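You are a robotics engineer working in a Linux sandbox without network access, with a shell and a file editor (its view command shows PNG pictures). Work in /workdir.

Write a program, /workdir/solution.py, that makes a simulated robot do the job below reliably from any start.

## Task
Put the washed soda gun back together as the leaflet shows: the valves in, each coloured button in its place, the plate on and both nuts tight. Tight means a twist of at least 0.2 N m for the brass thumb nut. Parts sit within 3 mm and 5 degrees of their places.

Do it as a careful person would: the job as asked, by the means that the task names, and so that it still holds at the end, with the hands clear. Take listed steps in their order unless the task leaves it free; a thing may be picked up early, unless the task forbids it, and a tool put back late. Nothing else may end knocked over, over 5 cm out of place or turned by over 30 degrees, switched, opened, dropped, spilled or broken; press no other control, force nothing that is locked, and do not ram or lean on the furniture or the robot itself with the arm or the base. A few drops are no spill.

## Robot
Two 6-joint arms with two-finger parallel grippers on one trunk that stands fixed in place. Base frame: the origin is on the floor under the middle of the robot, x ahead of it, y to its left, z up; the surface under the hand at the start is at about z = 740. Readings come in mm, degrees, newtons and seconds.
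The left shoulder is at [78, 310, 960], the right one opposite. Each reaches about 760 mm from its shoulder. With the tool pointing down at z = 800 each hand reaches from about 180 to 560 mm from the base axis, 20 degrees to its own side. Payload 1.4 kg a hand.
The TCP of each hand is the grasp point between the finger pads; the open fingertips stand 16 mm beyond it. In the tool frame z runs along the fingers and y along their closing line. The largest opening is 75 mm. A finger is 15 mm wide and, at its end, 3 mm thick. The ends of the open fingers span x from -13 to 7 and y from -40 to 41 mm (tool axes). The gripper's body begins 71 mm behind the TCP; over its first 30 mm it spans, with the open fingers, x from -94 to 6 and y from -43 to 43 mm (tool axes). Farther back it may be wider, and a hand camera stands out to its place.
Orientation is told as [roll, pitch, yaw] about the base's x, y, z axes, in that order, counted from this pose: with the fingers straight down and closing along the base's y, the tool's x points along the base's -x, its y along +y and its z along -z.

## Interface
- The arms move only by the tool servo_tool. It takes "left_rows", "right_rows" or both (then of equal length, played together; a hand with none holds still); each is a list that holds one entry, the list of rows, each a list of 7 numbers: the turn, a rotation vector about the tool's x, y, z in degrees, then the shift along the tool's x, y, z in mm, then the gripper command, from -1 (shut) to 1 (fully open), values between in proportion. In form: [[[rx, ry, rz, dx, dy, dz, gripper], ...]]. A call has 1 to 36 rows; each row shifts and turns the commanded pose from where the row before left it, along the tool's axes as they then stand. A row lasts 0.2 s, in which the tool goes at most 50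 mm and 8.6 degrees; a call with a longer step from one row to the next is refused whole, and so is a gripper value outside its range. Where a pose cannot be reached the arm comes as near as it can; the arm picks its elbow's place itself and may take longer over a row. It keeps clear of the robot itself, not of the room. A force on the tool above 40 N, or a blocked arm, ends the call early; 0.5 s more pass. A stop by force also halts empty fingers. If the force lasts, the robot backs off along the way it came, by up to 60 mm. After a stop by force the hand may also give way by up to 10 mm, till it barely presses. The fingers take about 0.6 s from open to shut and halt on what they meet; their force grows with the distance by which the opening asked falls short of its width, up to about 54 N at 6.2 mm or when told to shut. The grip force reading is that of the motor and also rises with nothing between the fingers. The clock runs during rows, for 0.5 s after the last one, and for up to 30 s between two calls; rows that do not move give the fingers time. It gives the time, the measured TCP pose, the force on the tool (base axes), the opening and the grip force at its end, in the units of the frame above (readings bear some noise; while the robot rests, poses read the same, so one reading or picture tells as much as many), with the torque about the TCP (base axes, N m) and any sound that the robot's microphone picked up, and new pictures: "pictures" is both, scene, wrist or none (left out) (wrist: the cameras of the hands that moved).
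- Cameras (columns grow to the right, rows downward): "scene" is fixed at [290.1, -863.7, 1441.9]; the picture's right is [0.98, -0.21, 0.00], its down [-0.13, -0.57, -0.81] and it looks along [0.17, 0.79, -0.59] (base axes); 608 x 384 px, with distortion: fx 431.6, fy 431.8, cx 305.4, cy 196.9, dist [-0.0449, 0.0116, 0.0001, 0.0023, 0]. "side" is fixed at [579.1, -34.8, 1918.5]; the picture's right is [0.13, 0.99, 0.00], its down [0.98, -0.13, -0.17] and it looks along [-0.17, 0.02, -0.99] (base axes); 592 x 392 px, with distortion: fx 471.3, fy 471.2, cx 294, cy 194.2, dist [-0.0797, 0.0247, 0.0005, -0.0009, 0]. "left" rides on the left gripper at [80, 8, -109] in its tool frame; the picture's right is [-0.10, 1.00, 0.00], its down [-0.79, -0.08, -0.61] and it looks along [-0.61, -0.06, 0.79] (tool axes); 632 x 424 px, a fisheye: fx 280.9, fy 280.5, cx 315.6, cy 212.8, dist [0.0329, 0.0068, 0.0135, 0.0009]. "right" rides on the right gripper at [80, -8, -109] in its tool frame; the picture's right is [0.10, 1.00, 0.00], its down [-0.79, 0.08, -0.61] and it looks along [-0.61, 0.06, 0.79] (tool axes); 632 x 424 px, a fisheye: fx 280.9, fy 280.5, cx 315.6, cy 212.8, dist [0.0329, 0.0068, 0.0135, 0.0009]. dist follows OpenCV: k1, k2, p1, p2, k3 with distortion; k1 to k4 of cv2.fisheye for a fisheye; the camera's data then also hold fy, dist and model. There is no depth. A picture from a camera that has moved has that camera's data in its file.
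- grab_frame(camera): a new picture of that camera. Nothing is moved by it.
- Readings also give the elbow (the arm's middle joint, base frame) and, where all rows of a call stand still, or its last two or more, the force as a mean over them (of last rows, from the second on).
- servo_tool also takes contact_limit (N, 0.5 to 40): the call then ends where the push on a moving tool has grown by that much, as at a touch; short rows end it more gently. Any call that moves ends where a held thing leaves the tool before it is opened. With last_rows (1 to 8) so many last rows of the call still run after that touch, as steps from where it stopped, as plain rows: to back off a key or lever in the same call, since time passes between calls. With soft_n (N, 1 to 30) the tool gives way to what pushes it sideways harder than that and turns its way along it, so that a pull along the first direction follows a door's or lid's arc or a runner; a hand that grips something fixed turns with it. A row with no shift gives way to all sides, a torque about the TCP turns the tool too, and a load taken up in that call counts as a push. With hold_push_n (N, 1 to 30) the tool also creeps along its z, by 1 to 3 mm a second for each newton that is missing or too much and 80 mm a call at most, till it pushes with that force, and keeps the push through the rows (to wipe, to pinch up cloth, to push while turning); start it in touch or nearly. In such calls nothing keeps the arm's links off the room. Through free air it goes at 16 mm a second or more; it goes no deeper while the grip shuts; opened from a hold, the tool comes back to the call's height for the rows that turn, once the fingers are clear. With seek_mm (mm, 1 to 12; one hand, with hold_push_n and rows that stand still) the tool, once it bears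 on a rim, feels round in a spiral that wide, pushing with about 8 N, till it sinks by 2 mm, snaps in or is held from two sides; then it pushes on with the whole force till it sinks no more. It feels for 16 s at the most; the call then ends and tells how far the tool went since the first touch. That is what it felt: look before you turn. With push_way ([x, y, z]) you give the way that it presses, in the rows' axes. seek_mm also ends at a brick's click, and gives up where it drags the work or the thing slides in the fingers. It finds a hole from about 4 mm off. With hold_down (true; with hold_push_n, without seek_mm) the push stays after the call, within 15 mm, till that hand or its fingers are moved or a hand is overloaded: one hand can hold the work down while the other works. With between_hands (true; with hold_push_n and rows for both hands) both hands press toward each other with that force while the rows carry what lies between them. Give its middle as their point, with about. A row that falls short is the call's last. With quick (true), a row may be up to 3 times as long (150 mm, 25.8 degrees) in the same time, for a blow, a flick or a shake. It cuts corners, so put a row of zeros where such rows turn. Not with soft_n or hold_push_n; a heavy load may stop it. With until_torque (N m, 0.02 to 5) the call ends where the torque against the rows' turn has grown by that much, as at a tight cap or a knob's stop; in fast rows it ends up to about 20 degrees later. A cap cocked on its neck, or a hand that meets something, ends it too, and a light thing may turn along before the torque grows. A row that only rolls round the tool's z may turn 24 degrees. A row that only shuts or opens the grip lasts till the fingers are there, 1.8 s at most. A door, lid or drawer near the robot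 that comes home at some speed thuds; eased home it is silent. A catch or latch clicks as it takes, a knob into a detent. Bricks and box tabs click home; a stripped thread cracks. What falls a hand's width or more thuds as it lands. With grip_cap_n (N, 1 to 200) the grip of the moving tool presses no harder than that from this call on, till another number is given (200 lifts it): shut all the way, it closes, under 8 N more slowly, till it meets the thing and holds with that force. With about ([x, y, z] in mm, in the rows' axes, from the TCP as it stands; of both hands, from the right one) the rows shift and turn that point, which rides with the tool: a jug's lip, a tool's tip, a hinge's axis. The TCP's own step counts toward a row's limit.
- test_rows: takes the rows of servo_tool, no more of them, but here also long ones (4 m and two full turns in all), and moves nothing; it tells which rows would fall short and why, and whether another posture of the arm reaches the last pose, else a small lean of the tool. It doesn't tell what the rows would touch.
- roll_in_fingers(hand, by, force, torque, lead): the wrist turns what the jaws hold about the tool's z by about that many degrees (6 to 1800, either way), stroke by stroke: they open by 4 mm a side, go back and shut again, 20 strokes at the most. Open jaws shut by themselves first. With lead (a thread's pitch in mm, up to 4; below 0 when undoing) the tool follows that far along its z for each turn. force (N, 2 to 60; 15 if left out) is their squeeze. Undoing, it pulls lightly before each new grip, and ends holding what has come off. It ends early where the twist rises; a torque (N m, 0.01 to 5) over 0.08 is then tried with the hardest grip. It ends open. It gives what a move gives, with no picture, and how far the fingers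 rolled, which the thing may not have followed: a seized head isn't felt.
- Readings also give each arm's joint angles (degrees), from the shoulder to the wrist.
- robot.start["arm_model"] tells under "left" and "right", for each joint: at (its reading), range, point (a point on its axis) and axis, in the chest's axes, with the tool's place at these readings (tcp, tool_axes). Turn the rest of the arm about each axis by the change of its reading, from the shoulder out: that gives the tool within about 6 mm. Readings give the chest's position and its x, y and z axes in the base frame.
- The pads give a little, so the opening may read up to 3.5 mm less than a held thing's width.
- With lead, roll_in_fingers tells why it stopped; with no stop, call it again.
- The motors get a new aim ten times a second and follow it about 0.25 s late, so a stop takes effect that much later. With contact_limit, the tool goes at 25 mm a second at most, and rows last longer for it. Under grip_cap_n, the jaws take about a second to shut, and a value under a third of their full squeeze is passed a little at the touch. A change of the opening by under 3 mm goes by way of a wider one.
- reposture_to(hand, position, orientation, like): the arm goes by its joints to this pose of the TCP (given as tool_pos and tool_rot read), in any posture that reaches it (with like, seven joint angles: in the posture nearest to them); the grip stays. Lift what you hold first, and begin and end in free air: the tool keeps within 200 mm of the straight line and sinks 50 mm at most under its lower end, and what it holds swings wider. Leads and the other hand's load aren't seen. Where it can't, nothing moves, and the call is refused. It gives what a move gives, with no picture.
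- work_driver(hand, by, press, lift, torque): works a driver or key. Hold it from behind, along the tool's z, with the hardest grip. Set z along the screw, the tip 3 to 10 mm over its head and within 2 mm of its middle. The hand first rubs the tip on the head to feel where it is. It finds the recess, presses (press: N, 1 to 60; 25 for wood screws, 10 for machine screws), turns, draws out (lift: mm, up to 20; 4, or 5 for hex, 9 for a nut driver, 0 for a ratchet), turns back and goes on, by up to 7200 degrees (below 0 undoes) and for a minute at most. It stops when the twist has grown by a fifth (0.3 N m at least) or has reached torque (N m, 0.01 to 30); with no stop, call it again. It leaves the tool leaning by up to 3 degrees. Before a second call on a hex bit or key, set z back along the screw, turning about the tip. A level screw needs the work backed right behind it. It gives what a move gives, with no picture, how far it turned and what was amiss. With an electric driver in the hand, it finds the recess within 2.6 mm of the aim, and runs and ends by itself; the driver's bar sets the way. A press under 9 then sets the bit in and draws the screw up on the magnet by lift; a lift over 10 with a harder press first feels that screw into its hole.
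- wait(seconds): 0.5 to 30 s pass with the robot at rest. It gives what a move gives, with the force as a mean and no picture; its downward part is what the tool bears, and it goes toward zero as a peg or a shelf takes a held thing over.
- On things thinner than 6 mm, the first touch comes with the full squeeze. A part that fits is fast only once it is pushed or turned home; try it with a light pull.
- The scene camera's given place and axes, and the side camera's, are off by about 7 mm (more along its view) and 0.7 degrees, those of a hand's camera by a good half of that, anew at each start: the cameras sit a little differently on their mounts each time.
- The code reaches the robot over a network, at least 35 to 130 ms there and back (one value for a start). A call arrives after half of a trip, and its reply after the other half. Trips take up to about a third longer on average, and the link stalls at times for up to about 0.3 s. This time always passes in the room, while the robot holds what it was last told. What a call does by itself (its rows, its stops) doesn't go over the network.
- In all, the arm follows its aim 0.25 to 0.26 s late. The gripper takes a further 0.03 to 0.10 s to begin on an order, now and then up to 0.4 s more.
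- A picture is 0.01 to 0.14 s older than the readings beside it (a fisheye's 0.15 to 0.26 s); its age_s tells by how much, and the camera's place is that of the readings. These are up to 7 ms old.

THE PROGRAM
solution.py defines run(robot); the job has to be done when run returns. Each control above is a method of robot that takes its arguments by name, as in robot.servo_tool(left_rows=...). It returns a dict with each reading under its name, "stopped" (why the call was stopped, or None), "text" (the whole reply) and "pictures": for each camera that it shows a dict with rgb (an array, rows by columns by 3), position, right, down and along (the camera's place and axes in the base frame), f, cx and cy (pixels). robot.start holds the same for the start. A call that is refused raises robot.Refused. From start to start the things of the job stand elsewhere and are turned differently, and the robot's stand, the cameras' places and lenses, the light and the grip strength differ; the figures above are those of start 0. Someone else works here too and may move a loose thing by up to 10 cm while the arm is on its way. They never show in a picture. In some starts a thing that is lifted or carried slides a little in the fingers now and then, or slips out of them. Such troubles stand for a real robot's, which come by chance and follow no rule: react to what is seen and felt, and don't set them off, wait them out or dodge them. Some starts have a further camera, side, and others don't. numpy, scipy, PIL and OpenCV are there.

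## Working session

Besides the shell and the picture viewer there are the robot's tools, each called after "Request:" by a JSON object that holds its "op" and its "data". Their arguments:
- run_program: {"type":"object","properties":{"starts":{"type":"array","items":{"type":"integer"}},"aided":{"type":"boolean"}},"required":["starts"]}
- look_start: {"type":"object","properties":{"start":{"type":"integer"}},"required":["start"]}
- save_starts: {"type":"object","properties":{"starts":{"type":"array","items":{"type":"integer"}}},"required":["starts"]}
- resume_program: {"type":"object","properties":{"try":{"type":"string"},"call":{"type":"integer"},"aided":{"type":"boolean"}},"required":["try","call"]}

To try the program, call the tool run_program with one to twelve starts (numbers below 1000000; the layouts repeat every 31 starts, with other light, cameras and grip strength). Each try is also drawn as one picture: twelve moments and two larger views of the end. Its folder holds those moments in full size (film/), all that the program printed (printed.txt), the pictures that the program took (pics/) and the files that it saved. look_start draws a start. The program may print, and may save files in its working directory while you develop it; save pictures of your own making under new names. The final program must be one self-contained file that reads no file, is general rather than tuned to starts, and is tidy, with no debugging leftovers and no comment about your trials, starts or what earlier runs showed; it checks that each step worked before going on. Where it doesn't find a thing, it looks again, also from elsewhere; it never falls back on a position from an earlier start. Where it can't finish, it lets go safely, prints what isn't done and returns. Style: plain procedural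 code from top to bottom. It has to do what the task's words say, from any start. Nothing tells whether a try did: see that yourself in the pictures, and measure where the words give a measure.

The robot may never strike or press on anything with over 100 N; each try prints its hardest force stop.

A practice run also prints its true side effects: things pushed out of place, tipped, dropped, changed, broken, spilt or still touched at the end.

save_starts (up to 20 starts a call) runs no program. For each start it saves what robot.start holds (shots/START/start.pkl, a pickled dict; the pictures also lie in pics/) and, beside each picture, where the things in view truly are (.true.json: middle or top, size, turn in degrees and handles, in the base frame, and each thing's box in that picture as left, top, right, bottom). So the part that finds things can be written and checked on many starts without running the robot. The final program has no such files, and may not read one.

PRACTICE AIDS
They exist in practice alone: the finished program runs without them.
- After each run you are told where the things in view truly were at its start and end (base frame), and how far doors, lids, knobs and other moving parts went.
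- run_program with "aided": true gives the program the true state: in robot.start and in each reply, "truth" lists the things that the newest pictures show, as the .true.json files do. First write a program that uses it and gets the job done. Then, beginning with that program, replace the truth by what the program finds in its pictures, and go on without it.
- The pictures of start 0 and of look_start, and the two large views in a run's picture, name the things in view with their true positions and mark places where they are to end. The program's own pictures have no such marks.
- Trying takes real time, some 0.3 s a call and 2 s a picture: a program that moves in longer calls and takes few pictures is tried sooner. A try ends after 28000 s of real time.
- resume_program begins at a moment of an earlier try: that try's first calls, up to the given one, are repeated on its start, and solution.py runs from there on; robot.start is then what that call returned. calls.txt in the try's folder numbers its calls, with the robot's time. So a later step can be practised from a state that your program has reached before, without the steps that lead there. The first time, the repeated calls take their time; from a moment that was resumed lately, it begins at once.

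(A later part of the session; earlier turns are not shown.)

```bash
cd /workdir; cat src/d_motion.py
```

```text
# ---------------------------------------------------------------- moving the arms

# Friction holds each joint this far behind its command; a small swing to one side first makes that repeatable.
PLAY = np.array([0.2, 0.6, 0.45, 0.35, 0.4, 0.3])
UNSTICK = np.array([0.7, 0, 0, 0, 1.5, 1.5])
PARKED = {'left': np.array([30.0, 5, 90, 82, 0, 0]), 'right': np.array([-30.0, 5, 90, 82, 0, 0])}
ROBOT = new_thing('robot', 900 * Z, np.eye(3))
RISE = 30.0


def hand_balls(hand, width):
    """The hand as balls in its tool frame: middle, radius and the margin that each should keep."""
    heights = np.array([16.5, 11, 5, -2, -10, -20, -32, -46, -60])
    back, inner, outer = [np.interp(heights, FINGER[:, 0], FINGER[:, k]) for k in (1, 2, 3)]
    balls = [(x, side * (width / 2 + y), z, 0, 1.5 + 0.3 * (16.5 - z))
             for z, far, *ys in zip(heights, back, inner, outer) for side in (1, -1)
             for x in np.linspace(far, FINGER_FRONT, 3) for y in (ys if z > 0 else ys[1:])]
    balls += [(x, y, -86, 15, 22) for x in (-79, -43, -7) for y in (-32, 0, 32)]
    balls += [(-44, 0, z, 36, 22) for z in (-125, -166)]
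    return np.array(balls + [(40, 0, -112, 16, 22), (86, 8 if hand == 'left' else -8, -117, 24, 22)])


def obstacles(without=()):
    things = [ROBOT, job.board, job.leaflet, job.gun, *job.gun['riders'], *job.loose]
    return [thing for thing in things if not any(thing is one for one in without)]


def crowding(balls, p, R, things, floor=TABLE):
    """How hemmed in the hand is at these poses: 0 in the open, 1 where it touches."""
    points = p[:, None] + balls[:, :3] @ R.swapaxes(1, 2)
    gaps = points[..., 2] - floor
    for thing in things:
        near = length(points - thing['p']) < RADIUS[thing['kind']] + balls[:, 3:].sum(1)
        wary = 4 * any(thing is part for part in job.loose)
        gaps[near] = np.minimum(gaps[near], distance_to(thing, points[near]) - wary)
    return np.maximum(1 - (gaps - balls[:, 3]) / balls[:, 4], 0).max(1)


def joints_of(hand):
    return read_joints(job.reply, hand) + job.offsets[hand]


def commanded(hand):
    return job.command[hand] + job.offsets[hand]


def joints_for(hand, p, R, force=None, at=(0, 0, 0)):
    """Joint angles for a pose; with a force, those at which the soft joints exert it there at a point of the tool."""
    joints = joints_at(hand, p, R)[0]
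    if force is None:
        return joints
    nearby, axes = tool_pose(hand, joints + 0.1 * np.eye(6))
    levers = (nearby + axes @ at - p - R @ at) / np.radians(0.1) / 1000
    return joints + levers @ force / STIFFNESS


def rows_through(hand, corners):
    steps = [corners[0]]
    for a, b in zip(corners, corners[1:]):
        p, R = tool_pose(hand, np.linspace(a, b, 11))
        pace = max(length(np.diff(p, axis=0)).max() / 40, length(turn_of(R[:-1].swapaxes(1, 2) @ R[1:])).max() / 8)
        steps += list(np.linspace(a, b, int(10 * pace) + 2)[1:])
    p, R = tool_pose(hand, np.array(steps))
    back = R[:-1].swapaxes(1, 2)
    return np.c_[turn_of(back @ R[1:]), rotated(back, np.diff(p, axis=0)), np.full(len(back), job.width[hand] / 37.5 - 1)]


def follow(hand, path, width=None, picture=False, **limits):
    """Takes the arm through these joint angles; returns a view from where it ends if asked to."""
    job.hand, job.width[hand] = hand, job.width[hand] if width is None else float(np.clip(width, 0, 75))
    corners = np.vstack([commanded(hand), *path, *path[-1:] * picture]) - job.offsets[hand]
    rows = rows_through(hand, corners).tolist()
    for first in range(0, len(rows), 36):
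        pictures = 'wrist' if picture and first + 36 >= len(rows) else 'none'
        try:
            job.reply = job.robot.servo_tool(**{hand + '_rows': [rows[first:first + 36]]}, pictures=pictures, **limits)
            stopped = job.reply['stopped'] or next((key for key in job.reply if 'out of reach' in key), None)
        except job.robot.Refused as refusal:
            stopped = str(refusal)
        said(hand, corners[-1], len(rows), stopped)  #DEV
        if stopped:
            job.command[hand] = read_joints(job.reply, hand)
            raise Trouble(stopped)
    job.command[hand] = corners[-1]
    return new_view(hand, job.reply) if picture else None


def pose_of(hand):
    return dict(zip('pR', tool_pose(hand, joints_of(hand))))


def set_opening(hand, width):
    follow(hand, [commanded(hand)] * 2, width)


def route(hand, goal):
    """The way to these joint angles that keeps best clear of everything, the load included."""
    balls = hand_balls(hand, job.width[hand])
    if job.held:
        ends = SOLIDS[job.held['kind']][:, 4].max() * np.array([-X, 0 * X, X])
        balls = np.vstack([balls, np.c_[place_on(job.grip, ends), [[30 if job.held is job.plate else 15, 0]] * 3]])
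    balls[:, 4] = 35
    things, start, best = obstacles(), commanded(hand), (np.inf, None)
    higher = [[end - [0, rise, 0, 0, 0, 0] for rise in (0, 8, 18)] + [np.r_[end[0], PARKED[hand][1:4], end[4:]]]
              for end in (start, goal)]

    def cost(a, b):
        steps = np.linspace(a, b, int(np.abs(b - a)[:3].max() / 1.5 + np.abs(b - a)[3:].max() / 6) + 2)
        p, R = tool_pose(hand, steps)
        return (0.02 + crowding(balls, p, R, things, BOARD + 25) ** 4)[1:].sum()

    for first in higher[0]:
        for second in higher[1]:
            total = cost(start, first) + cost(second, goal)
            total += cost(first, second) if total < best[0] else 0
            best = (total, [first, second, goal]) if total < best[0] else best
    return best[1]


def park(hand):
    if np.abs(commanded(hand) - PARKED[hand]).max() > 8:
        follow(hand, route(hand, PARKED[hand]))


def travel(hand, p, R, width=None):
    """Brings the hand to a pose in free air, with the other one out of its way; returns the view from there."""
    park(HANDS[1 - HANDS.index(hand)])
    return follow(hand, route(hand, joints_for(hand, p, R)), width, picture=True)


def line(hand, a, b, R, step, force=None, at=(0, 0, 0)):
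    return [joints_for(hand, p, R, force, at) for p in np.linspace(a, b, int(length(b - a) / step) + 2)[1:]]


def descent(hand, p, R, rise=RISE):
    """A way down to a pose from above, with the commands set ahead by what friction takes off them."""
    top, rest = joints_for(hand, p + rise * Z, R), line(hand, p + rise * Z, p, R, 7.6)
    ahead = PLAY * np.where(UNSTICK > 0, -1, np.clip(rest[-1] - top, -1, 1)) + job.lag[hand]
    return [joints + ahead for joints in [top + UNSTICK] * 2 + [top] * 2 + rest]


def lower(hand, p, R, leeway=1.5, rise=RISE):
    """Comes down to a pose in free air, anew till the arm is within the leeway of its height."""
    for _ in range(5):
        follow(hand, descent(hand, p, R, rise))
        miss, lag = p - tool_pose(hand, joints_of(hand))[0], joints_for(hand, p, R) - joints_of(hand)
        trace('lower miss', miss, 'lag', lag, 'had', job.lag[hand], 'dir', (joints_for(hand, p, R) - joints_for(hand, p + rise * Z, R))[1:4])  #DEV
        job.lag[hand] = job.lag[hand] + np.clip(0.4 * lag, -0.4, 0.4)
        if abs(miss[2]) < leeway and length(miss[:2]) < leeway + 1:
            break


def look(hand):
    """Eases the joints, so that none is about to slip, and takes a picture."""
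    return follow(hand, [joints_of(hand)], picture=True)


def lift(hand, height):
    """Goes straight up from where the hand is; returns the view from there."""
    p, R = tool_pose(hand, joints_of(hand))
    path = line(hand, p, p + height * Z, R, 8)
    return follow(hand, [joints + PLAY * np.clip(path[-1] - joints_of(hand), -1, 1) for joints in path], picture=True)


def look_at(point, distance, earlier=()):
    """Takes a picture of a point from about this far, and from another side than the earlier ones."""
    best = np.inf, None
    heading, lean, up, far = combinations(np.arange(-120, 121, 20), (-15, 5, 25), (0, 18), distance * np.array([1, 1.25, 1.6]))
    R = attitude(heading, lean)
    sight = rotated(R, about(Y, up - 18) @ Z)
    eyes = point - far[:, None] * sight
    cost = 2 * far / distance + ((angle_between(sight, -Z) - 38) / 30) ** 2 + up / 90
    cost += 9 * np.any([hidden_by(thing, eyes, point + offset) for thing in (job.gun, job.leaflet)
                        for offset in (-6 * Z, 12 * X, -12 * X, 12 * Y, -12 * Y)], axis=0)
    for view in earlier:
        cost += 1.5 * np.exp(-(angle_between(sight, point - view['eye']) / 25) ** 2)
    for hand in HANDS:
        p = eyes - R @ job.mount[hand]['p']
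        joints, room = joints_at(hand, p, R)
        total = np.where(room > 8, cost + np.abs(joints - commanded(hand)).max(1) / 150, np.inf)
        balls = hand_balls(hand, 8)
        balls[:, 4] = 30
        total[room > 8] += 30 * crowding(balls, p[room > 8], R[room > 8], obstacles(), BOARD + 15) ** 2
        best = (total.min(), (hand, p[total.argmin()], R[total.argmin()])) if total.min() < best[0] else best
    return travel(*best[1], 8) if best[0] < 22 else None
```

```bash
cd /workdir; cat src/e_plan.py
```

```text
# ---------------------------------------------------------------- planning grips

# Where each thing is gripped: height on its axis, how far the fingertips pass that, and its width there.
HOLDS = {'valve': (9.5, 3.5, 12), 'button': (3, 5, 17), 'nut': (5, 6, 25), 'plate': (0, 4, 58)}
FLANGE_HOLD, STUD_HOLD = (-7.7, 5, 21), (16, 8, 6)
# Height of each part's middle over the gun's top when it is put on, and how far it slides in on the way there.
SEATS = {'valve': (-3, 16.5), 'button': (10, 8.5), 'plate': (6.5, 19), 'nut': (26, 8)}
# How far from upright each part may be let go and still stand.
STEADY = {'valve': 3, 'button': 18, 'nut': 7, 'plate': 3}
LEANS = np.arange(-40, 51, 5.0)


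def pad_point(lean, depth):
    """The point amid the pads that is this much higher than their lowest corner."""
    down = about(Y, lean) @ Z
    tip = np.multiply.outer(1.5 + lean / 10, X) + 16.5 * Z
    lowest = np.maximum(down @ [FINGER_FRONT, 0, 16.5], down @ [-3.5, 0, 16.5])
    return tip + (lowest - (tip * down).sum(-1) - depth)[..., None] * down


def pose_costs(hand, p, R, width, things):
    """How awkward each of these poses is to come down to; infinite where it cannot be done."""
    room = np.minimum(joints_at(hand, p, R)[1], joints_at(hand, p + RISE * Z, R)[1])
    costs, fine = np.full(len(p), np.inf), np.flatnonzero(room > 2)
    balls = hand_balls(hand, width)
    for rise in (0, RISE / 2, RISE):
        crowd = crowding(balls, p[fine] + rise * Z, R[fine], things)
        costs[fine] = np.where(crowd < 0.72, (costs[fine] if rise else 8 / room[fine]) + crowd ** 2, np.inf)
        fine = fine[crowd < 0.72]
    return costs


def grip_poses(part, heading, lean):
    """For hands that point these ways: the tool's poses, the part's axis once the jaws have squared it, and its width."""
    kind, R = part['kind'], attitude(heading, lean)
    height, depth, width = FLANGE_HOLD if kind == 'button' and tilt_of(part) > 135 else HOLDS[kind]
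    axis = part['R'][:, 2] @ R
    endwise = np.abs(axis[..., 1:2]) > 0.8
    contact = part['p'] + height * part['R'][:, 2] * ~endwise
    depth = np.minimum(depth, contact[..., 2] - ground_at(part['p']) - 1.8) if kind != 'plate' else depth
    squared = unit(axis * np.where(endwise, Y, X + Z))
    width = np.where(endwise[..., 0], np.ptp(SOLIDS[kind][:, 2:4]), width)
    return contact - rotated(R, pad_point(lean, depth)), R, squared, width


def ways_to_hold(hand, part, things):
    """All grips that this hand can take on a loose part, the handiest first."""
    plate = part['kind'] == 'plate'
    heading, lean = combinations(bearing(part['R'][:, 0 if plate else 2]) + np.arange(0, 360, 180 if plate else 10), LEANS)
    p, R, axis, width = grip_poses(part, heading, lean)
    askew = angle_between(rotated(R, axis), part['R'][:, 2])
    opening = np.minimum(width + 12 + askew / 2, 75)
    costs = np.full(len(p), np.inf)
    for wide in np.unique(np.ceil(opening[askew < 22] / 4) * 4):
        alike = (askew < 22) & (np.ceil(opening / 4) * 4 == wide)
        costs[alike] = pose_costs(hand, p[alike], R[alike], wide, things)
    costs += (askew / 12) ** 2 + (joints_at(hand, p, R)[0][:, 5] / 90) ** 2 + np.abs(axis[:, 1])
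    return [dict(hand=hand, heading=heading[k], lean=lean[k], p=p[k], R=R[k], axis=axis[k], width=width[k],
                 opening=opening[k], middle=(part['p'] - p[k]) @ R[k], cost=costs[k])
            for k in np.argsort(costs) if costs[k] < np.inf]


def distinct_grips(part):
    """The handiest grip of each hand for each way in which the part can sit in the fingers."""
    grips = {}
    for hand in HANDS:
        for grip in ways_to_hold(hand, part, obstacles([part])):
            along = grip['R'][:, 0] @ part['R'][:, 2] > 0 and tilt_of(part) > 15
            grips.setdefault((hand, grip['lean'], along, round(grip['axis'][1])), grip)
    return list(grips.values())


def seat_of(kind, local):
    return new_thing(kind, place_on(job.gun, local + SEATS[kind][0] * Z), job.gun['R'])


def ways_to_seat(grip, part, seat):
    """Tool axes that bring a gripped part to its seat on the gun, with their costs."""
    lean = np.degrees(np.arctan2(-grip['axis'][0], -grip['axis'][2]))
    if abs(grip['axis'][1]) > 0.5 or not -20 <= lean <= 32:
        return np.eye(3)[None], np.array([np.inf])
    R = seat['R'] @ attitude(np.arange(0, 360, 180 if part['kind'] == 'plate' else 10), lean)
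    p = seat['p'] - R @ grip['middle']
    costs = pose_costs(grip['hand'], p, R, grip['width'] + 5, obstacles([part]))
    return R, costs + ((lean - 8) / 14) ** 2 + (joints_at(grip['hand'], p, R)[0][:, 5] / 90) ** 2


def plan_seating(part, seat):
    """The best way to take a part straight to its seat, as its cost, the grip and the tool's axes there."""
    best = np.inf, None, None
    for grip in distinct_grips(part):
        R, costs = ways_to_seat(grip, part, seat)
        if grip['cost'] + costs.min() < best[0]:
            best = grip['cost'] + costs.min(), grip, R[costs.argmin()]
    return best


def from_shoulders(points):
    return np.array([length((points - SHOULDER[hand])[..., :2]) for hand in HANDS])


def free_spots(part, shunned):
    """Places to set a part down, with their costs: flat, in the open and near a hand that also reaches the gun."""
    x, y = combinations(np.arange(300, 520, 20.0), np.arange(-420, 420, 20.0))
    spots, size = np.c_[x, y, 0 * x + 780], RADIUS[part['kind']]
    grounds = np.array([ground_at(spots + (size + 12) * way) for way in axes_at(90, 45)])
    spots[:, 2] = ground_at(spots)
    gaps = [distance_to(one, spots + 10 * Z) for one in job.loose if one is not part]
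    gaps += [distance_to(gun, spots + 10 * Z) - 45 for gun in [job.gun, *shunned]]
    gap = np.min(gaps, axis=0) - size
    reach = np.maximum(from_shoulders(spots) - 430, 0) + np.maximum(330 - from_shoulders(spots), 0)
    reach += 2 * np.maximum(from_shoulders(job.gun['p']) - 530, 0)[:, None] * (not shunned)
    costs = (reach.min(0) / 40) ** 2 + np.maximum(70 - gap, 0) / 20 + np.maximum(360 - x, 0) / 30 + 2 * (spots[:, 2] < BOARD - 3)
    fine = (np.abs(grounds - spots[:, 2]).max(0) < 1) & (spots[:, 2] < BOARD + 3) & (gap > 15)
    fine &= (((spots - job.board['p']) @ job.board['R'])[:, 1] > -150) & (distance_to(job.board, spots) < 60)
    return spots[fine], costs[fine]


def can_be_raised(part, middles, axes):
    """Tells for places of a lying part whether a hand can take it so that it stands up when the hand leans the other way."""
    both = attitude(bearing(axes) + 180, 45), attitude(bearing(axes), -40)
    return np.any([pose_costs(hand, middles + 11 * Z, R, 40, obstacles([part])) < 2.5 for hand in HANDS for R in both], axis=0)


def way_to_set_down(grip, part, upright, spots, spot_costs):
    """How to set a gripped part down on its foot or its side: the cost, the tool's axes and the place of the part."""
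    kind, hand = part['kind'], grip['hand']
    tilts = angle_between(attitude(0, LEANS) @ grip['axis'], Z)
    amiss = tilts / STEADY[kind] if upright else np.abs(tilts - LYING_TILT.get(kind, np.inf)) / 28
    merit = 2 * amiss + (LEANS / 70) ** 2
    if amiss[merit.argmin()] > 1 or not len(spots):
        return np.inf, None, None
    handy = np.argsort(spot_costs + np.maximum(from_shoulders(spots)[HANDS.index(hand)] - 430, 0) / 40)[:80:3]
    k, heading = combinations(handy, np.arange(-120, 121, 20))
    R = attitude(heading, LEANS[merit.argmin()] + 0 * heading)
    axes = R @ grip['axis']
    middles = spots[k] + resting_height(kind, axes[0]) * Z
    p = middles - R @ grip['middle']
    costs = pose_costs(hand, p + Z, R, grip['width'] + 14, obstacles([part]))
    costs += merit.min() + spot_costs[k] + (joints_at(hand, p, R)[0][:, 5] / 90) ** 2
    costs += 0 if upright else np.where(can_be_raised(part, middles, axes), 50, 70 if tilt_of(part) > 135 else np.inf)
    return costs.min(), R[costs.argmin()], middles[costs.argmin()]


def plan_relay(part, shunned=()):
    """The best grip to stand a part on a free spot or, failing that, to lay it there so that it can then be stood up."""
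    spots, best = free_spots(part, shunned), (np.inf, None)
    grips = sorted(distinct_grips(part), key=lambda grip: grip['cost'])
    for upright in (True, False) if tilt_of(part) > 15 else (True,):
        for grip in grips:
            if grip['cost'] + 50 * (not upright) < best[0]:
                best = min(best, (grip['cost'] + way_to_set_down(grip, part, upright, *spots)[0], grip), key=lambda way: way[0])
    return best[1]


# ---------------------------------------------------------------- planning where the gun goes
# The gun is too heavy to carry. Eased up by one stud it trails after the hand like a cart; places
# and directions on the table are complex numbers here.

TRAIL = {0: 140.0, 1: -70.0}


def flat(points):
    return points[..., 0] + 1j * points[..., 1]


def gap_to_gun(centre, way, points):
    """How far points on the table are from the gun's foot, for each of its poses."""
    local = (points - centre[..., None]) / way[..., None]
    return np.hypot(np.maximum(np.abs(local.real - 25) - 123, 0), np.maximum(np.abs(local.imag) - 45, 0))


def trailed(stud, pulls):
    """The gun's places and directions after each 10 mm by which a stud is drawn these ways."""
    start, end = flat(place_on(job.gun, [STUDS[stud], TRAIL[stud] * X]))
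    centres, ways = [], []
    for step in range(25):
        head = start + 10 * step * pulls
        way = (end - head) / np.abs(end - head) * np.sign(TRAIL[stud])
        end = head + way * (TRAIL[stud] - STUDS[stud, 0])
        centres, ways = centres + [head - way * STUDS[stud, 0]], ways + [way]
    return np.array(centres), np.array(ways)


def corridors(part):
    """Some ways to a part as if the gun were not there, each as the low balls of the hand: places and radii."""
    grips = [grip for hand in HANDS for grip in ways_to_hold(hand, part, obstacles([part, job.gun, *job.gun['riders']]))]
    found = []
    for grip in grips[::len(grips) // 12 + 1]:
        balls = hand_balls(grip['hand'], grip['opening'])[::-1]
        balls = np.vstack([balls[:13], balls[13::6]])
        low = place_on(grip, balls[:, :3])[:, 2] - balls[:, 3] < GUN_TOP + 25
        found.append((flat(place_on(grip, balls[low, :3])), balls[low, 3]))
    return found


def gun_costs(centre, way, ways_in, plate_hands):
    """How unhandy the gun is at these poses for the hands, and how many of the ways to each part it bars."""
    reach = np.array([np.abs(centre - flat(SHOULDER[hand])) for hand in HANDS])
    for_plate = np.max([joints_at(hand, np.stack([centre.real, centre.imag, 0 * way.real + GUN_TOP + 50], -1),
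                                  attitude(np.angle(way, deg=True) + flip, 15))[1] for hand in plate_hands for flip in (0, 180)], axis=0)
    cost = np.maximum(reach.min(0) - 470, 0) / 8 + np.maximum(reach.max(0) - 500, 0) / 25 + np.maximum(20 - for_plate, 0) / 2.5
    corners = centre[..., None] + way[..., None] * np.array([-98 + 45j, -98 - 45j, 148 + 45j, 148 - 45j])
    on_board = (corners - flat(job.board['p'])) / flat(job.board['R'][:, 0])
    cost += 0.5 * (on_board.imag.max(-1) > 160) + 9 * (on_board.imag.min(-1) < -150) + np.maximum(420 - centre.real, 0) / 10
    barred = [np.all([(gap_to_gun(centre, way, places) - radii).min(-1) < 10 for places, radii in ways], axis=0)
              if ways else centre != centre for ways in ways_in]
    return cost, np.stack(barred, -1)


def grips_on_stud(stud, shift):
    """The best hand and tool axes to draw a stud this far, with their cost."""
    heading, lean = combinations(np.arange(-90, 91, 15), np.arange(10, 51, 10.0))
    R, best = attitude(heading, lean), (np.inf, None, None)
    p = place_on(job.gun, STUDS[stud] + STUD_HOLD[0] * Z) - rotated(R, pad_point(lean, STUD_HOLD[1]))
    for hand in HANDS:
        costs = pose_costs(hand, p, R, 22, obstacles()) + (lean / 30) ** 2 + (joints_at(hand, p, R)[0][:, 5] / 50) ** 2
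        costs[np.minimum(joints_at(hand, p + shift, R)[1], joints_at(hand, p + 2 * RISE * Z, R)[1]) < 8] = np.inf
        best = (costs.min(), hand, (heading[costs.argmin()], lean[costs.argmin()])) if costs.min() < best[0] else best
    return best


def plan_drag(insist=False):
    """The pull that makes the gun handiest, if one is worth it: stud, shift, the gun's poses and the parts in its way."""
    parts = [part for part in job.loose if part is not job.plate]
    ways_in = [corridors(part) for part in parts]
    plate_hands = [hand for hand in HANDS if any(job.plate is one for one in job.loose)
                   and any(0 <= grip['lean'] <= 25 for grip in ways_to_hold(hand, job.plate, [ROBOT, job.board]))] or HANDS
    fixed = [place_on(job.board, top_outline(solid, 15)[:, :3]) for solid in SOLIDS['board'][1:]]
    fixed += [place_on(part, top_outline(SOLIDS['plate'][0], 15)[:, :3]) for part in job.loose if part is job.plate]
    pulls, options = np.exp(1j * np.radians(np.arange(0, 360, 15))), []
    for stud in (0, 1):
        centre, way = trailed(stud, pulls)
        cost, barred = gun_costs(centre, way, ways_in, plate_hands)
        gaps = gap_to_gun(centre, way, flat(np.array([part['p'] for part in parts]))) - [RADIUS[part['kind']] for part in parts]
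        swept = np.logical_or.accumulate(gaps < np.minimum(gaps[0, 0] - 3, 15))
        now = cost[0, 0] + 8 * barred[0, 0].sum()
        cost += 8 * (barred & ~swept).sum(-1) + 0.7 * swept.sum(-1) + 1.5 + 0.7 * stud + np.arange(25)[:, None] / 25
        gaps = gap_to_gun(centre, way, flat(np.vstack(fixed)))
        cost[np.logical_or.accumulate((gaps < np.minimum(gaps[0, 0] - 1, 18)).any(-1)) | (swept & barred[0, 0]).any(-1)] = np.inf
        cost[:2] = cost[:, (pulls / way[0]).real * np.sign(TRAIL[stud]) > 0.3] = np.inf
        options += [(cost[k, i], stud, 10 * k * np.array([pulls[i].real, pulls[i].imag, 0]), centre[:k + 1, i], way[:k + 1, i], swept[k, i])
                    for k, i in zip(*np.nonzero(cost < now + 3 * insist))]
    trace('gun cost', now, 'barred', barred[0, 0].sum(), 'options', len(options))  #DEV
    for cost, stud, shift, centres, ways, swept in sorted(options, key=lambda option: option[0])[:150]:
        if grips_on_stud(stud, shift)[0] < np.inf:
            poses = [new_thing('gun', [c.real, c.imag, GUN_TOP], about(Z, np.angle(w, deg=True))) for c, w in zip(centres, ways)]
            trace('drag', cost, stud, shift, 'to', poses[-1]['p'], bearing(poses[-1]['R'][:, 0]), 'blockers', swept.sum())  #DEV
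            return stud, shift, poses[::-2], [part for part, hit in zip(parts, swept) if hit]
    return None
```

```bash
cd /workdir; sed -n 1,290p src/f_steps.py
```

```text
# ---------------------------------------------------------------- getting to know the table

# Where the left hand first looks from: x, y, z, heading, lean. The right hand does so mirrored.
SURVEY = [(290, 330, 980, 0, 5), (440, 330, 970, 0, 12), (450, 100, 970, -20, 12), (300, 100, 980, -20, 5)]
# Each colour as red over green, green over blue and brightness, all as logarithms.
HUES = {'blue': (-0.54, -0.46, -0.24), 'brown': (0.45, 0.26, -0.74), 'yellow': (0.22, 1.11, -0.37),
        'green': (-0.78, 0.60, -0.43), 'red': (1.18, 0.02, -0.18), 'orange': (0.64, 0.80, -0.06)}
EVERYWHERE = 1000


def begin(robot):
    job.robot, job.reply, job.hand, job.held, job.grip, job.gun, job.loose = robot, robot.start, 'left', None, None, None, []
    job.offsets, job.lag = {hand: np.zeros(6) for hand in HANDS}, {hand: np.zeros(6) for hand in HANDS}
    job.command, job.width, job.mount = {}, {}, {}
    for hand in HANDS:
        job.command[hand], job.width[hand] = read_joints(robot.start, hand), min(75, robot.start[hand + '_width'])
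        (p, R), picture = tool_pose(hand, job.command[hand]), robot.start['pictures'][hand]
        axes = turn(turn_of(np.array([picture['right'], picture['down'], picture['along']]).T))
        job.mount[hand] = dict(p=(picture['position'] - p) @ R, R=R.T @ axes)


def calibrate(views, reaches):
    doubts = [[30, 30, 0.1, 0.05, 0.05, 8], [5, 5, 0.5, 0.2, 0.2, 5], [5, 5, 2, 0.5, 0.5, 5]]
    shares = adjust(views, [job.board, job.plate, job.gun], doubts, reaches, calibrate=True)
    trace('calibrate', shares, 'gun', job.gun['p'], bearing(job.gun['R'][:, 0]), job.offsets)  #DEV


def survey():
    """Looks the table over with both hands, finds everything on it and calibrates arms and cameras on the large things."""
    views, boards = [], []
    follow('right', [PARKED['right']])
    for hand, side in zip(HANDS, (1, -1)):
        own = [follow(hand, [joints_for(hand, np.array([x, side * y, z]), attitude(side * heading, lean))], 8, picture=True)
               for x, y, z, heading, lean in SURVEY]
        follow(hand, [PARKED[hand]])
        find_mount(hand, own + [new_view(hand, job.robot.start)])
        boards.append(find_board(hand, own))
        views += own
    job.board = max(boards, key=lambda found: found[1])[0]
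    adjust(views, [job.board], [30, 30, 0.1, 0.05, 0.05, 8], (20, 14, 10, 7, 5, 4, 3), calibrate=True)
    job.plate, job.gun = locate('plate', views, BOARD + 14, 2.5), locate('gun', views, GUN_TOP, 2.0)
    fit_gun(views, [])
    calibrate(views, (4, 3, 2, 2, 1.5))
    job.leaflet, job.loose = find_leaflet(views), [job.plate]
    look_round(views, likely_spots([study(view) for view in views], job.board['p'], EVERYWHERE), job.board['p'], EVERYWHERE, 12)
    calibrate(views, (14, 10, 7, 5, 4, 3, 2, 2, 1.5))
    fit_gun(views, [])
    calibrate(views, (5, 4, 3, 2, 2, 1.5))
    find_parts(views, job.board['p'], EVERYWHERE)


def fit_gun(views, guesses):
    """Fits the gun, with all that is on it, from where it was and from these guesses, and tells its ends apart."""
    fitted, shares = [], []
    for guess in [job.gun] + guesses:
        for angle in (0, 180):
            gun = dict(job.gun, riders=[dict(rider) for rider in job.gun['riders']])
            shift_thing(gun, guess['p'] - gun['p'], guess['R'] @ about(Z, angle) @ gun['R'].T)
            share = adjust(views, [gun], [8, 8, 2, 0.7, 0.7, 6], (12, 8, 5, 3, 2))[0]
            ends = adjust(views, [new_thing('gun ends', gun['p'], gun['R'])], [1, 1, 1, 0.3, 0.3, 0.5], (3, 2), [gun])[0]
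            trace('  gun share', share, 'ends', ends)  #DEV
            fitted, shares = fitted + [gun], shares + [share + 0.5 * ends]
    best = fitted[int(np.argmax(shares))]
    shift_thing(job.gun, best['p'] - job.gun['p'], best['R'] @ job.gun['R'].T)
    trace('fit gun', np.array(shares), job.gun['p'], bearing(job.gun['R'][:, 0]), true_near(views[-1], 'gun', job.gun['p']))  #DEV


def look_round(views, spots, centre, radius, count):
    """Adds close views of what has been seen least round a place, above all of these spots."""
    grid = table_grid(30.0).reshape(-1, 3)
    grid = grid[(length((grid - centre)[:, :2]) < radius) & may_hold_part(grid)]
    points = np.vstack([grid, *spots])
    worth = np.r_[0.15 * np.exp(-distance_to(job.board, grid) / 50), 8 / (8 + np.arange(len(spots)))]
    apart = length(points[:, None] - points)
    seen = sum((sight_weights(view, points) ** 2 for view in views), 0 * worth)
    for _ in range(count if len(points) else 0):
        need = worth * np.exp(-2 * seen)
        k = (need * (np.exp(-(apart / 90) ** 2) @ need)).argmax()
        view = look_at(points[k], 185, [view for view in views if sight_weights(view, points[k:k + 1])[0] > 0.5])
        trace('look round', points[k], need[k], view and (view['hand'], length(view['eye'] - points[k])))  #DEV
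        seen += 0.5 * np.exp(-(apart[k] / 40) ** 2) + (sight_weights(view, points) ** 2 if view else 0)
        views += [view] if view else []


def find_parts(views, centre, radius):
    """Finds the lacking parts round a place; while any still lack, it looks again and is content with less."""
    for least in (0.45, 0.4, 0.33):
        spots = gather(views, centre, radius, least)
        if not lacking():
            return
        look_round(views, spots, centre, radius, 4)
    gather(views, centre, radius, FAINT)
    gather(views, job.gun['p'], 130, 0.4, GUN_TOP + 15 - BOARD)


def looks_at(point, distance):
    views = []
    for _ in range(2):
        views += filter(None, [look_at(point, distance, views)])
    if not views:
        raise Trouble('there is no good place to look from')
    return views


def refind_gun():
    views = looks_at(job.gun['p'] + 30 * Z, 210)
    fit_gun(views, [locate('gun', views, GUN_TOP, 2.0)])


def refind_plate():
    views = looks_at(job.plate['p'] + 10 * Z, 260)
    guesses = [locate('plate', views, top, 2.5) for top in (BOARD + 14, BOARD + 5, TABLE + 5)]
    shares = [adjust(views, [guess], [5, 5, 3, 4, 4, 5], (7, 5, 3, 2, 1.5), [job.gun])[0] for guess in guesses]
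    job.plate.update(guesses[int(np.argmax(shares))])
    trace('refind plate', shares, job.plate['p'], tilt_of(job.plate))  #DEV


def loose(kind):
    return [part for part in job.loose if part['kind'] == kind]


def forget(part):
    job.loose = [one for one in job.loose if one is not part]


def button_of(colour):
    """The loose button that has this colour, if all loose buttons get the open colours that suit them best."""
    colours, buttons = COLOURS[COLOURS.index(colour):], loose('button')
    misfit = np.array([[length((part['hue'] - HUES[name]) / [0.1, 0.12, 0.35]) for part in buttons] for name in colours])
    rows, columns = linear_sum_assignment(misfit.reshape(len(colours), -1) ** 2)
    return [buttons[k] for row, k in zip(rows, columns) if row == 0 and (len(buttons) == len(colours) or misfit[row, k] < 2.5)]


# ---------------------------------------------------------------- keeping things in sight

def sight_part(view, part, span):
    """Fits a resting part in a close view; raises Trouble if it is gone or not as the plan took it to be."""
    if part is job.plate:
        fitted = dict(part)
        share = adjust([view], [fitted], [span, span, 1, 0.5, 0.5, 3], (1.5 * span, span, 4, 2.5, 1.5), obstacles([part]))[0]
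        trace('plate', fitted['p'], share, true_near(view, 'plate', part['p']))  #DEV
        if share < 0.4:
            raise Trouble('the plate is not where it was')
        return part.update(fitted)
    views, others, axis = [study(view)], [job.board, job.gun], part['R'][:, 2]
    for other in job.loose:
        if 0 < length(other['p'] - part['p']) < 60 and other is not job.plate:
            blot_out(views, other)
    turns = np.arange(-4 * span, 4 * span + 1, span) if 15 < tilt_of(part) < 165 else [0]
    found = polish(views, best_match(views, [dict(part, R=about(Z, a) @ part['R']) for a in turns], span, 1, others), others)
    reverse = best_match(views, [dict(found, R=swing(Z, -found['R'][:, 2]))], 5, 1, others)
    trace('sight', found['kind'], found['p'], 'moved', found['p'] - part['p'], 'tilt', tilt_of(found), found['score'], 'reverse', reverse['score'], true_near(view, part['kind'], part['p']))  #DEV
    if found['score'] < max(FAINT, reverse['score'] - 0.03):
        raise Trouble('a %s is not as it was' % part['kind'])
    part.update(found)


def sight_gun(view):
    was = job.gun['p']  #DEV
    share = adjust([view], [job.gun], [4, 4, 2, 0.7, 0.7, 2], (10, 7, 4, 2.5, 2, 1.5), [job.held] if job.held else [])[0]
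    trace('gun', job.gun['p'], 'moved', job.gun['p'] - was, 'tilt', tilt_of(job.gun), share)  #DEV
    if share < 0.25:
        raise Trouble('the gun is not where it was')


def carry_with(pose):
    job.held.update(p=place_on(pose, job.grip['p']), R=pose['R'] @ job.grip['R'])


def note_grip(pose):
    job.grip.update(p=(job.held['p'] - pose['p']) @ pose['R'], R=pose['R'].T @ job.held['R'])


def sight_held(view):
    """Fits the part in the fingers. A picture does not tell its distance, so a part that has slid is taken to have sunk."""
    part, across = job.held, view['R'][:, 1]
    was = job.grip['p']  #DEV
    if view['width'] < 4:
        raise Trouble('the %s has left the fingers' % part['kind'])
    carry_with(view)
    if part is job.plate:
        share = adjust([view], [part], [3, 1, 3, 1, 4, 1], (10, 6, 4, 2.5, 1.5), [job.gun], axes=view['R'])[0]
    else:
        views, plane = [study(view)], (unit(np.cross(across, part['p'] - view['eye'])), 0.1 * across)
        here = best_match(views, [part], 1, 0.5, plane=plane)
        way = Z if 'seen' in job.grip else plane[0]
        moved = best_match(views, [dict(part, R=about(across, a) @ part['R']) for a in (0, -10, 10, -20, 20, -35, 35)],
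                           9, 0.6, plane=(way, plane[1]))
        trace('held scores', here['score'], moved['score'], length(moved['p'] - part['p']), length(turn_of(moved['R'] @ part['R'].T)))  #DEV
        part.update(moved if moved['score'] > here['score'] + 0.12 else here)
        adjust([view], [part], [0.5, 0.3, 0.5, 0.7, 1.5, 0.7], (2, 1.5), [job.gun], axes=view['R'])
        share = part['score']
    job.grip['seen'] = True
    note_grip(view)
    trace('held', job.grip['p'], 'axis', job.grip['R'][:, 2], 'moved', job.grip['p'] - was, share, 'at', part['p'], true_near(view, part['kind'], part['p']))  #DEV
    if share < 0.2:
        raise Trouble('the %s is not seen well in the fingers' % part['kind'])


# ---------------------------------------------------------------- handling

def centre_jaws(hand, shift):
    """Moves the jaws sideways by rolling the wrist, which alone of the joints follows small steps."""
    goal = joints_of(hand)[5] + shift / np.radians(WRIST_TO_TCP[0])
    for _ in range(3):
        short = goal - joints_of(hand)[5]
        if abs(short) < 0.4:
            break
        follow(hand, [np.r_[commanded(hand)[:5], goal + np.sign(short) * PLAY[5]]])


def shut_on(hand, width):
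    set_opening(hand, 0)
    if not width - 4.5 < job.reply[hand + '_width'] < width + 3:
        raise Trouble('the fingers did not shut on the thing as they should')


def take(part, grip):
    """Grips a loose part and lifts it."""
    hand, facing = grip['hand'], 0 if part is job.plate else 2
    offset = grip['heading'] - bearing(part['R'][:, facing])
    sight_part(travel(hand, grip['p'] + 40 * Z, grip['R'], grip['opening']), part, 12)
    for _ in range(4):
        heading = offset + bearing(part['R'][:, facing]) if part is job.plate or 15 < tilt_of(part) < 165 else grip['heading']
        p, R, axis, width = grip_poses(part, heading, grip['lean'])
        lower(hand, p, R)
        view = look(hand)
        sight_part(view, part, 5)
        miss = grip_poses(part, heading, grip['lean'])[0] - view['p']
        trace('take miss', miss)  #DEV
        if abs(miss[2]) < 2 and length(miss[:2]) < 3:
            break
    centre_jaws(hand, miss @ view['R'][:, 1])
    shut_on(hand, width)
    forget(part)
    pose, sign = pose_of(hand), np.sign(part['R'][:, 1] @ R[:, 1])
    R = np.array([np.cross(sign * Y, axis), sign * Y, axis]).T if part is job.plate else swing(Z, axis)
    job.held, job.grip = part, dict(hand=hand, p=(part['p'] - pose['p']) @ pose['R'] * [1, 0, 1], R=R, width=width,
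                                    origin=(pose['R'], part['p']))
    sight_held(lift(hand, 35))


def let_go(gap):
    """Opens the fingers this far on each side and lifts the hand off; returns the view from there."""
    hand, width = job.grip['hand'], job.grip['width']
    job.held = job.grip = None
    follow(hand, [joints_of(hand)] * 2, width + 2 * gap)
    return lift(hand, 35)


def set_down(shunned=()):
    """Sets the held part down on a free spot, upright if it can be, or else where it was taken from."""
    part, hand = job.held, job.grip['hand']
    grip, spots = dict(job.grip, axis=job.grip['R'][:, 2], middle=job.grip['p']), free_spots(part, shunned)
    cost, R, place = min((way_to_set_down(grip, part, upright, *spots) for upright in (True, False)), key=lambda way: way[0])
    R, place = (R, place) if cost < np.inf else job.grip['origin']
    trace('set down', cost, place, angle_between(R @ grip['axis'], Z))  #DEV
    travel(hand, place - R @ job.grip['p'] + 45 * Z, R)
    axis = R @ job.grip['R'][:, 2]
    if angle_between(axis, Z) < STEADY[part['kind']] + 3:
        R, axis = swing(axis, Z) @ R, Z
    p = np.r_[place[:2], ground_at(place) + resting_height(part['kind'], axis)] - R @ job.grip['p']
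    lower(hand, p + 8 * Z, R, 2.5)
    follow(hand, descent(hand, p - 3.5 * Z, R))
    carry_with(pose_of(hand))
    if part is not job.plate:
        rests = Z if angle_between(axis, Z) < 25 else about(Z, bearing(axis)) @ about(Y, LYING_TILT[part['kind']]) @ Z
        part.update(part_at(part['kind'], part['p'], rests, ground_at(place)))
    job.loose.append(part)
    sight_part(let_go(7), part, 12)


def relay(part, shunned=()):
    """Brings a part to where it is handier."""
    grip = plan_relay(part, shunned)
    if not grip:
        raise Trouble('a %s is out of reach' % part['kind'])
    trace('RELAY', part['kind'], part['p'], tilt_of(part), grip['hand'], grip['heading'], grip['lean'])  #DEV
    take(part, grip)
    set_down(shunned)


def squared_to(seat, R):
    """Tool axes near these with which the held part stands as it must on its seat."""
    R = swing(R @ job.grip['R'][:, 2], seat['R'][:, 2]) @ R
    twist = (bearing(R @ job.grip['R'][:, 0] @ seat['R']) + 90) % 180 - 90 if job.held is job.plate else 0
    return about(seat['R'][:, 2], -twist) @ R
```

```bash
cd /workdir; sed -n 291,530p src/f_steps.py
```

```text
def foot_from_seat(view, local):
    """Fits gun and held part in a view; returns how far the part's foot is from where it belongs."""
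    sight_gun(view)
    sight_held(view)
    seat, foot = seat_of(job.held['kind'], local), SOLIDS[job.held['kind']][0, 2] * Z
    return place_on(job.held, foot) - place_on(seat, foot)


def press_home(home, R, local):
    """Pushes the held part on to its seat, gently at first; returns the last view and what is left of its way."""
    hand, left = job.grip['hand'], np.inf
    for force in (3, 7):
        path = line(hand, np.r_[home[:2], pose_of(hand)['p'][2]], home, R, 4)
        follow(hand, path + [joints_for(hand, home, R, -push * Z) for push in (force / 2, force, force)])
        view = look(hand)
        off = foot_from_seat(view, local)
        trace('home', force, off @ job.gun['R'])  #DEV
        if off[2] < 2.5:
            break
    return view, off


def put_on(local, R):
    """Slides the held part onto its seat, aiming anew by the pictures whenever it lands on the rim."""
    hand, part = job.grip['hand'], job.held
    kind, depth, foot = part['kind'], SEATS[part['kind']][1], SOLIDS[part['kind']][0, 2] * Z
    foot_from_seat(travel(hand, seat_of(kind, local)['p'] - R @ job.grip['p'] + (depth + 28) * Z, R), local)
    R = squared_to(seat_of(kind, local), R)
    if pose_costs(hand, (seat_of(kind, local)['p'] - R @ job.grip['p'] + 4 * Z)[None], R[None], 0, [ROBOT])[0] == np.inf:
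        raise Trouble('the %s sits badly in the fingers' % kind)
    aim = seat_of(kind, local)['p'] + depth * Z - R @ job.grip['p']
    lower(hand, aim + 7 * Z, R, 2.5)
    view = look(hand)
    off = foot_from_seat(view, local)
    aim = aim - off + (depth + 7) * Z
    trace('put start', off @ job.gun['R'], 'over entry', off[2] - depth)  #DEV
    for dither in (0, 0, 0, 0.8, -0.8, 0, 1.5, -1.5, 0, 2.2, -2.2):
        turned = squared_to(seat_of(kind, local), view['R']) @ view['R'].T
        if part is job.plate or length(turn_of(turned)) > 3:
            aim, R = aim + (R - turned @ R) @ place_on(job.grip, foot), turned @ R
        outward = dither * unit((part['p'] - view['eye']) * [1, 1, 0])
        follow(hand, descent(hand, aim + outward - 8 * Z, R, RISE + 8))
        view = look(hand)
        off = foot_from_seat(view, local)
        trace('put', dither, 'off', off @ job.gun['R'], 'over entry', off[2] - depth, 'tilt', angle_between(part['R'][:, 2], job.gun['R'][:, 2]))  #DEV
        if off[2] < depth - 3:
            view, off = press_home(aim + outward - depth * Z, R, local)
            if off[2] < 2.5:
                break
        sight = unit(place_on(part, foot) - view['eye'])
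        miss = off - sight * np.clip(off[2] - depth, -3, 3) / sight[2] - outward
        aim = aim - miss * [0.8, 0.8, 0] - max(0, off[2] - depth - 2) * Z
        lift(hand, 12)
    else:
        raise Trouble('the %s does not go on' % kind)
    seat = seat_of(kind, local)
    view = let_go(2.5 if kind == 'button' else 5)
    part.update(p=seat['p'], R=seat['R'] @ about(Z, 0))
    job.gun['riders'].append(part)
    sight_gun(view)
    check = new_thing(kind, part['p'], part['R'])
    share = adjust([view], [check], [0.3, 0.3, 4, 1, 1, 1], (6, 4, 2.5, 1.5), [job.gun], axes=seat['R'])[0]
    score = kind != 'plate' and best_match([study(view)], [part], 1.5, 0.5, [job.gun], (Z, view['R'][:, 1]))['score']  #DEV
    trace('seated', (check['p'] - part['p']) @ seat['R'], share, score, true_near(view, kind, part['p']), true_near(view, 'gun', part['p']))  #DEV


def turn_round(hand, pivot, p, R, angles, rise=0):
    return [joints_for(hand, pivot + about(Z, a) @ (p - pivot) + rise * Z, about(Z, a) @ R) for a in angles]


def plan_strokes(nut):
    """The hand, lean and run of headings that turn a nut furthest in one stroke."""
    best, headings = (-np.inf,), np.arange(150, -151, -10.0)
    for hand in HANDS:
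        for lean in (5, 10, 15, 20, 25, 30):
            R = attitude(headings, lean + 0 * headings)
            joints, room = joints_at(hand, nut['p'] + 5 * Z - R @ pad_point(np.array(lean), 9) + 15 * Z, R)
            fine = np.flatnonzero((room > 12) & (np.abs(joints[:, 5]) < 85))
            for run in np.split(fine, np.flatnonzero(np.diff(fine) > 1) + 1):
                if len(run) > 2 and len(run) - lean / 5 > best[0]:
                    best = len(run) - lean / 5, hand, lean, headings[run]
    if len(best) == 1:
        raise Trouble('the nut is out of reach')
    return best[1:]


def screw_down(nut):
    """Turns a nut clockwise, stroke by stroke, till it holds against a twist well over the one that is asked for."""
    hand, lean, headings = plan_strokes(nut)
    R, turned, twist = attitude(headings[0], lean), 0, 0
    trace('strokes', hand, lean, headings[[0, -1]])  #DEV
    sight_gun(travel(hand, nut['p'] + 50 * Z, R, 38))
    while turned < 3600:
        p = nut['p'] + 5 * Z - R @ pad_point(np.array(lean), 9)
        lower(hand, p, R, 2.5, 20)
        shut_on(hand, 25)
        angles = np.arange(0, headings[-1] - headings[0] - 1, -7.5)
        try:
            follow(hand, turn_round(hand, nut['p'], p, R, angles), until_torque=0.2)
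        except Trouble:
            done = (bearing(tool_pose(hand, joints_of(hand))[1][:, 1]) - bearing(R[:, 1]) + 270) % 360 - 270
            for angle in np.arange(done - 3, angles[-1] - 8, -3):
                follow(hand, turn_round(hand, nut['p'], p, R, [angle] * 2))
                twist = 0.5 * twist + 0.5 * job.reply[hand + '_moment'][2]
                if twist > 0.36:
                    break
        here, now = tool_pose(hand, joints_of(hand))
        done = (bearing(now[:, 1]) - bearing(R[:, 1]) + 270) % 360 - 270
        turned, nut['p'] = turned - done, nut['p'] + done / 360 * Z * (turned < 2160)
        trace('stroke', done, 'turned', turned, 'twist', twist)  #DEV
        follow(hand, turn_round(hand, nut['p'], p, R, [done]))
        set_opening(hand, 38)
        if twist > 0.36:
            view = lift(hand, 40)
            trace('tight', true_near(view, 'nut', nut['p']))  #DEV
            return
        follow(hand, turn_round(hand, nut['p'], p, R, np.r_[done, np.arange(done, 0, 15)], 20))
    raise Trouble('the nut does not get tight')


def drag_gun(stud, shift):
    """Eases the gun up by a stud, within the hand's payload, and draws it along the table."""
    _, hand, (heading, lean) = grips_on_stud(stud, shift)
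    R, pad = attitude(heading, lean), pad_point(lean, STUD_HOLD[1])
    sight_gun(travel(hand, place_on(job.gun, STUDS[stud] + STUD_HOLD[0] * Z) - R @ pad + 35 * Z, R, 22))
    p = place_on(job.gun, STUDS[stud] + STUD_HOLD[0] * Z) - R @ pad
    lower(hand, p, R, 2)
    shut_on(hand, STUD_HOLD[2])
    force = 13 * Z + 4 * unit(shift)
    follow(hand, [joints_for(hand, p, R, share * force, pad) for share in np.linspace(0.1, 1, 8)] + line(hand, p, p + shift, R, 8, force, pad))
    here = np.r_[pose_of(hand)['p'][:2], p[2]]
    trace('dragged', here - p, 'of', shift)  #DEV
    follow(hand, [joints_for(hand, here, R, share * 13 * Z, pad) for share in np.linspace(1, 0, 8)])
    here = pose_of(hand)['p']
    follow(hand, [joints_for(hand, here, R)] * 2)
    set_opening(hand, 26)
    way = trailed(stud, flat(here - p)[None] / abs(flat(here - p)))[1][min(24, round(abs(flat(here - p)) / 10)), 0]
    axes = about(Z, np.angle(way, deg=True))
    shift_thing(job.gun, (here + R @ pad - axes @ STUDS[stud] - job.gun['p']) * [1, 1, 0], axes @ job.gun['R'].T)
    view = lift(hand, 40)
    trace('gun guess', job.gun['p'], bearing(job.gun['R'][:, 0]), true_near(view, 'gun', p))  #DEV
    refind_gun()


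# ---------------------------------------------------------------- the job

def make_room():
    """Draws the gun to where both hands can work on it and it bars no part, first moving what is in its way."""
    for _ in range(16):
        plan = plan_drag()
        if not plan:
            return
        stud, shift, poses, in_the_way = plan
        for part in in_the_way:
            relay(part, poses)
        drag_gun(stud, shift)


def fit(kind, local, colour=None):
    """Puts a part of this kind on its seat; a part that lies or is far off is first stood up nearby."""
    for _ in range(5):
        parts = button_of(colour) if colour else loose(kind)
        if not parts:
            raise Trouble('the %s is not in sight' % kind)
        part = min(parts, key=lambda part: from_shoulders(part['p']).min() + 3 * tilt_of(part))
        _, grip, R = plan_seating(part, seat_of(kind, local))
        if grip:
            trace('FIT', kind, colour, part['p'], grip['hand'], grip['heading'], grip['lean'])  #DEV
            take(part, grip)
            return put_on(local, R)
        relay(part)
    raise Trouble('the %s does not come to stand within reach' % kind)


def get_clear():
    """Lets go of what is not to be carried, raises the hand that moved last and sets down what it holds."""
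    hand = job.hand
    if job.held and job.reply[hand + '_width'] < 4:
        job.loose += [job.plate] if job.held is job.plate else []
        job.plate['p'] = np.r_[job.plate['p'][:2] if job.held is not job.plate else pose_of(hand)['p'][:2], job.plate['p'][2]]
        job.held = job.grip = None
    if not job.held and job.width[hand] == 0:
        set_opening(hand, job.reply[hand + '_width'] + 12)
    if pose_of(hand)['p'][2] < GUN_TOP + 50:
        lift(hand, 30)
    if job.held:
        set_down()


def recover():
    """After trouble, finds anew whatever may have moved round the place of it, and then all that still lacks."""
    place = pose_of(job.hand)['p'] * [1, 1, 0] + (BOARD + 10) * Z
    get_clear()
    refind_gun()
    if loose('plate') and length(job.plate['p'] - place) < 170:
        refind_plate()
    job.loose, views = [part for part in job.loose if part is job.plate or length((part['p'] - place)[:2]) > 110], []
    for radius, count in ((150, 4), (EVERYWHERE, 10)):
        if lacking():
            look_round(views, [place], place, radius, count)
            find_parts(views, place, radius)
    make_room()


def persist(name, step, *arguments):
    """Does a step, and after trouble puts things in order and tries again."""
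    for attempt in range(6):
        try:
            if attempt:
                recover()
            return step(*arguments)
        except Trouble as trouble:
            print('%s: %s' % (name, trouble))
    raise Trouble(name)


def run(robot):
    begin(robot)
    steps = [('making room', make_room)]
    steps += [('valve %d' % (k + 1), fit, 'valve', port) for k, port in enumerate(PORTS)]
    steps += [('%s button' % colour, fit, 'button', port, colour) for port, colour in zip(PORTS, COLOURS)]
    steps += [('plate', fit, 'plate', 0 * X)]
    for k, stud in enumerate(STUDS):
        steps += [('nut %d' % (k + 1), fit, 'nut', stud), ('tightening nut %d' % (k + 1), lambda: screw_down(job.gun['riders'][-1]))]
    try:
        survey()
        while steps:
            persist(*steps[0])
            del steps[0]
    except Trouble as trouble:
        print('gave up at: %s' % trouble)
    for step in (get_clear, lambda: park('left'), lambda: park('right')):
        try:
            step()
        except Trouble as trouble:
            print('while clearing the hands: %s' % trouble)
    print('not done: ' + ', '.join(step[0] for step in steps) if steps else 'done')
```

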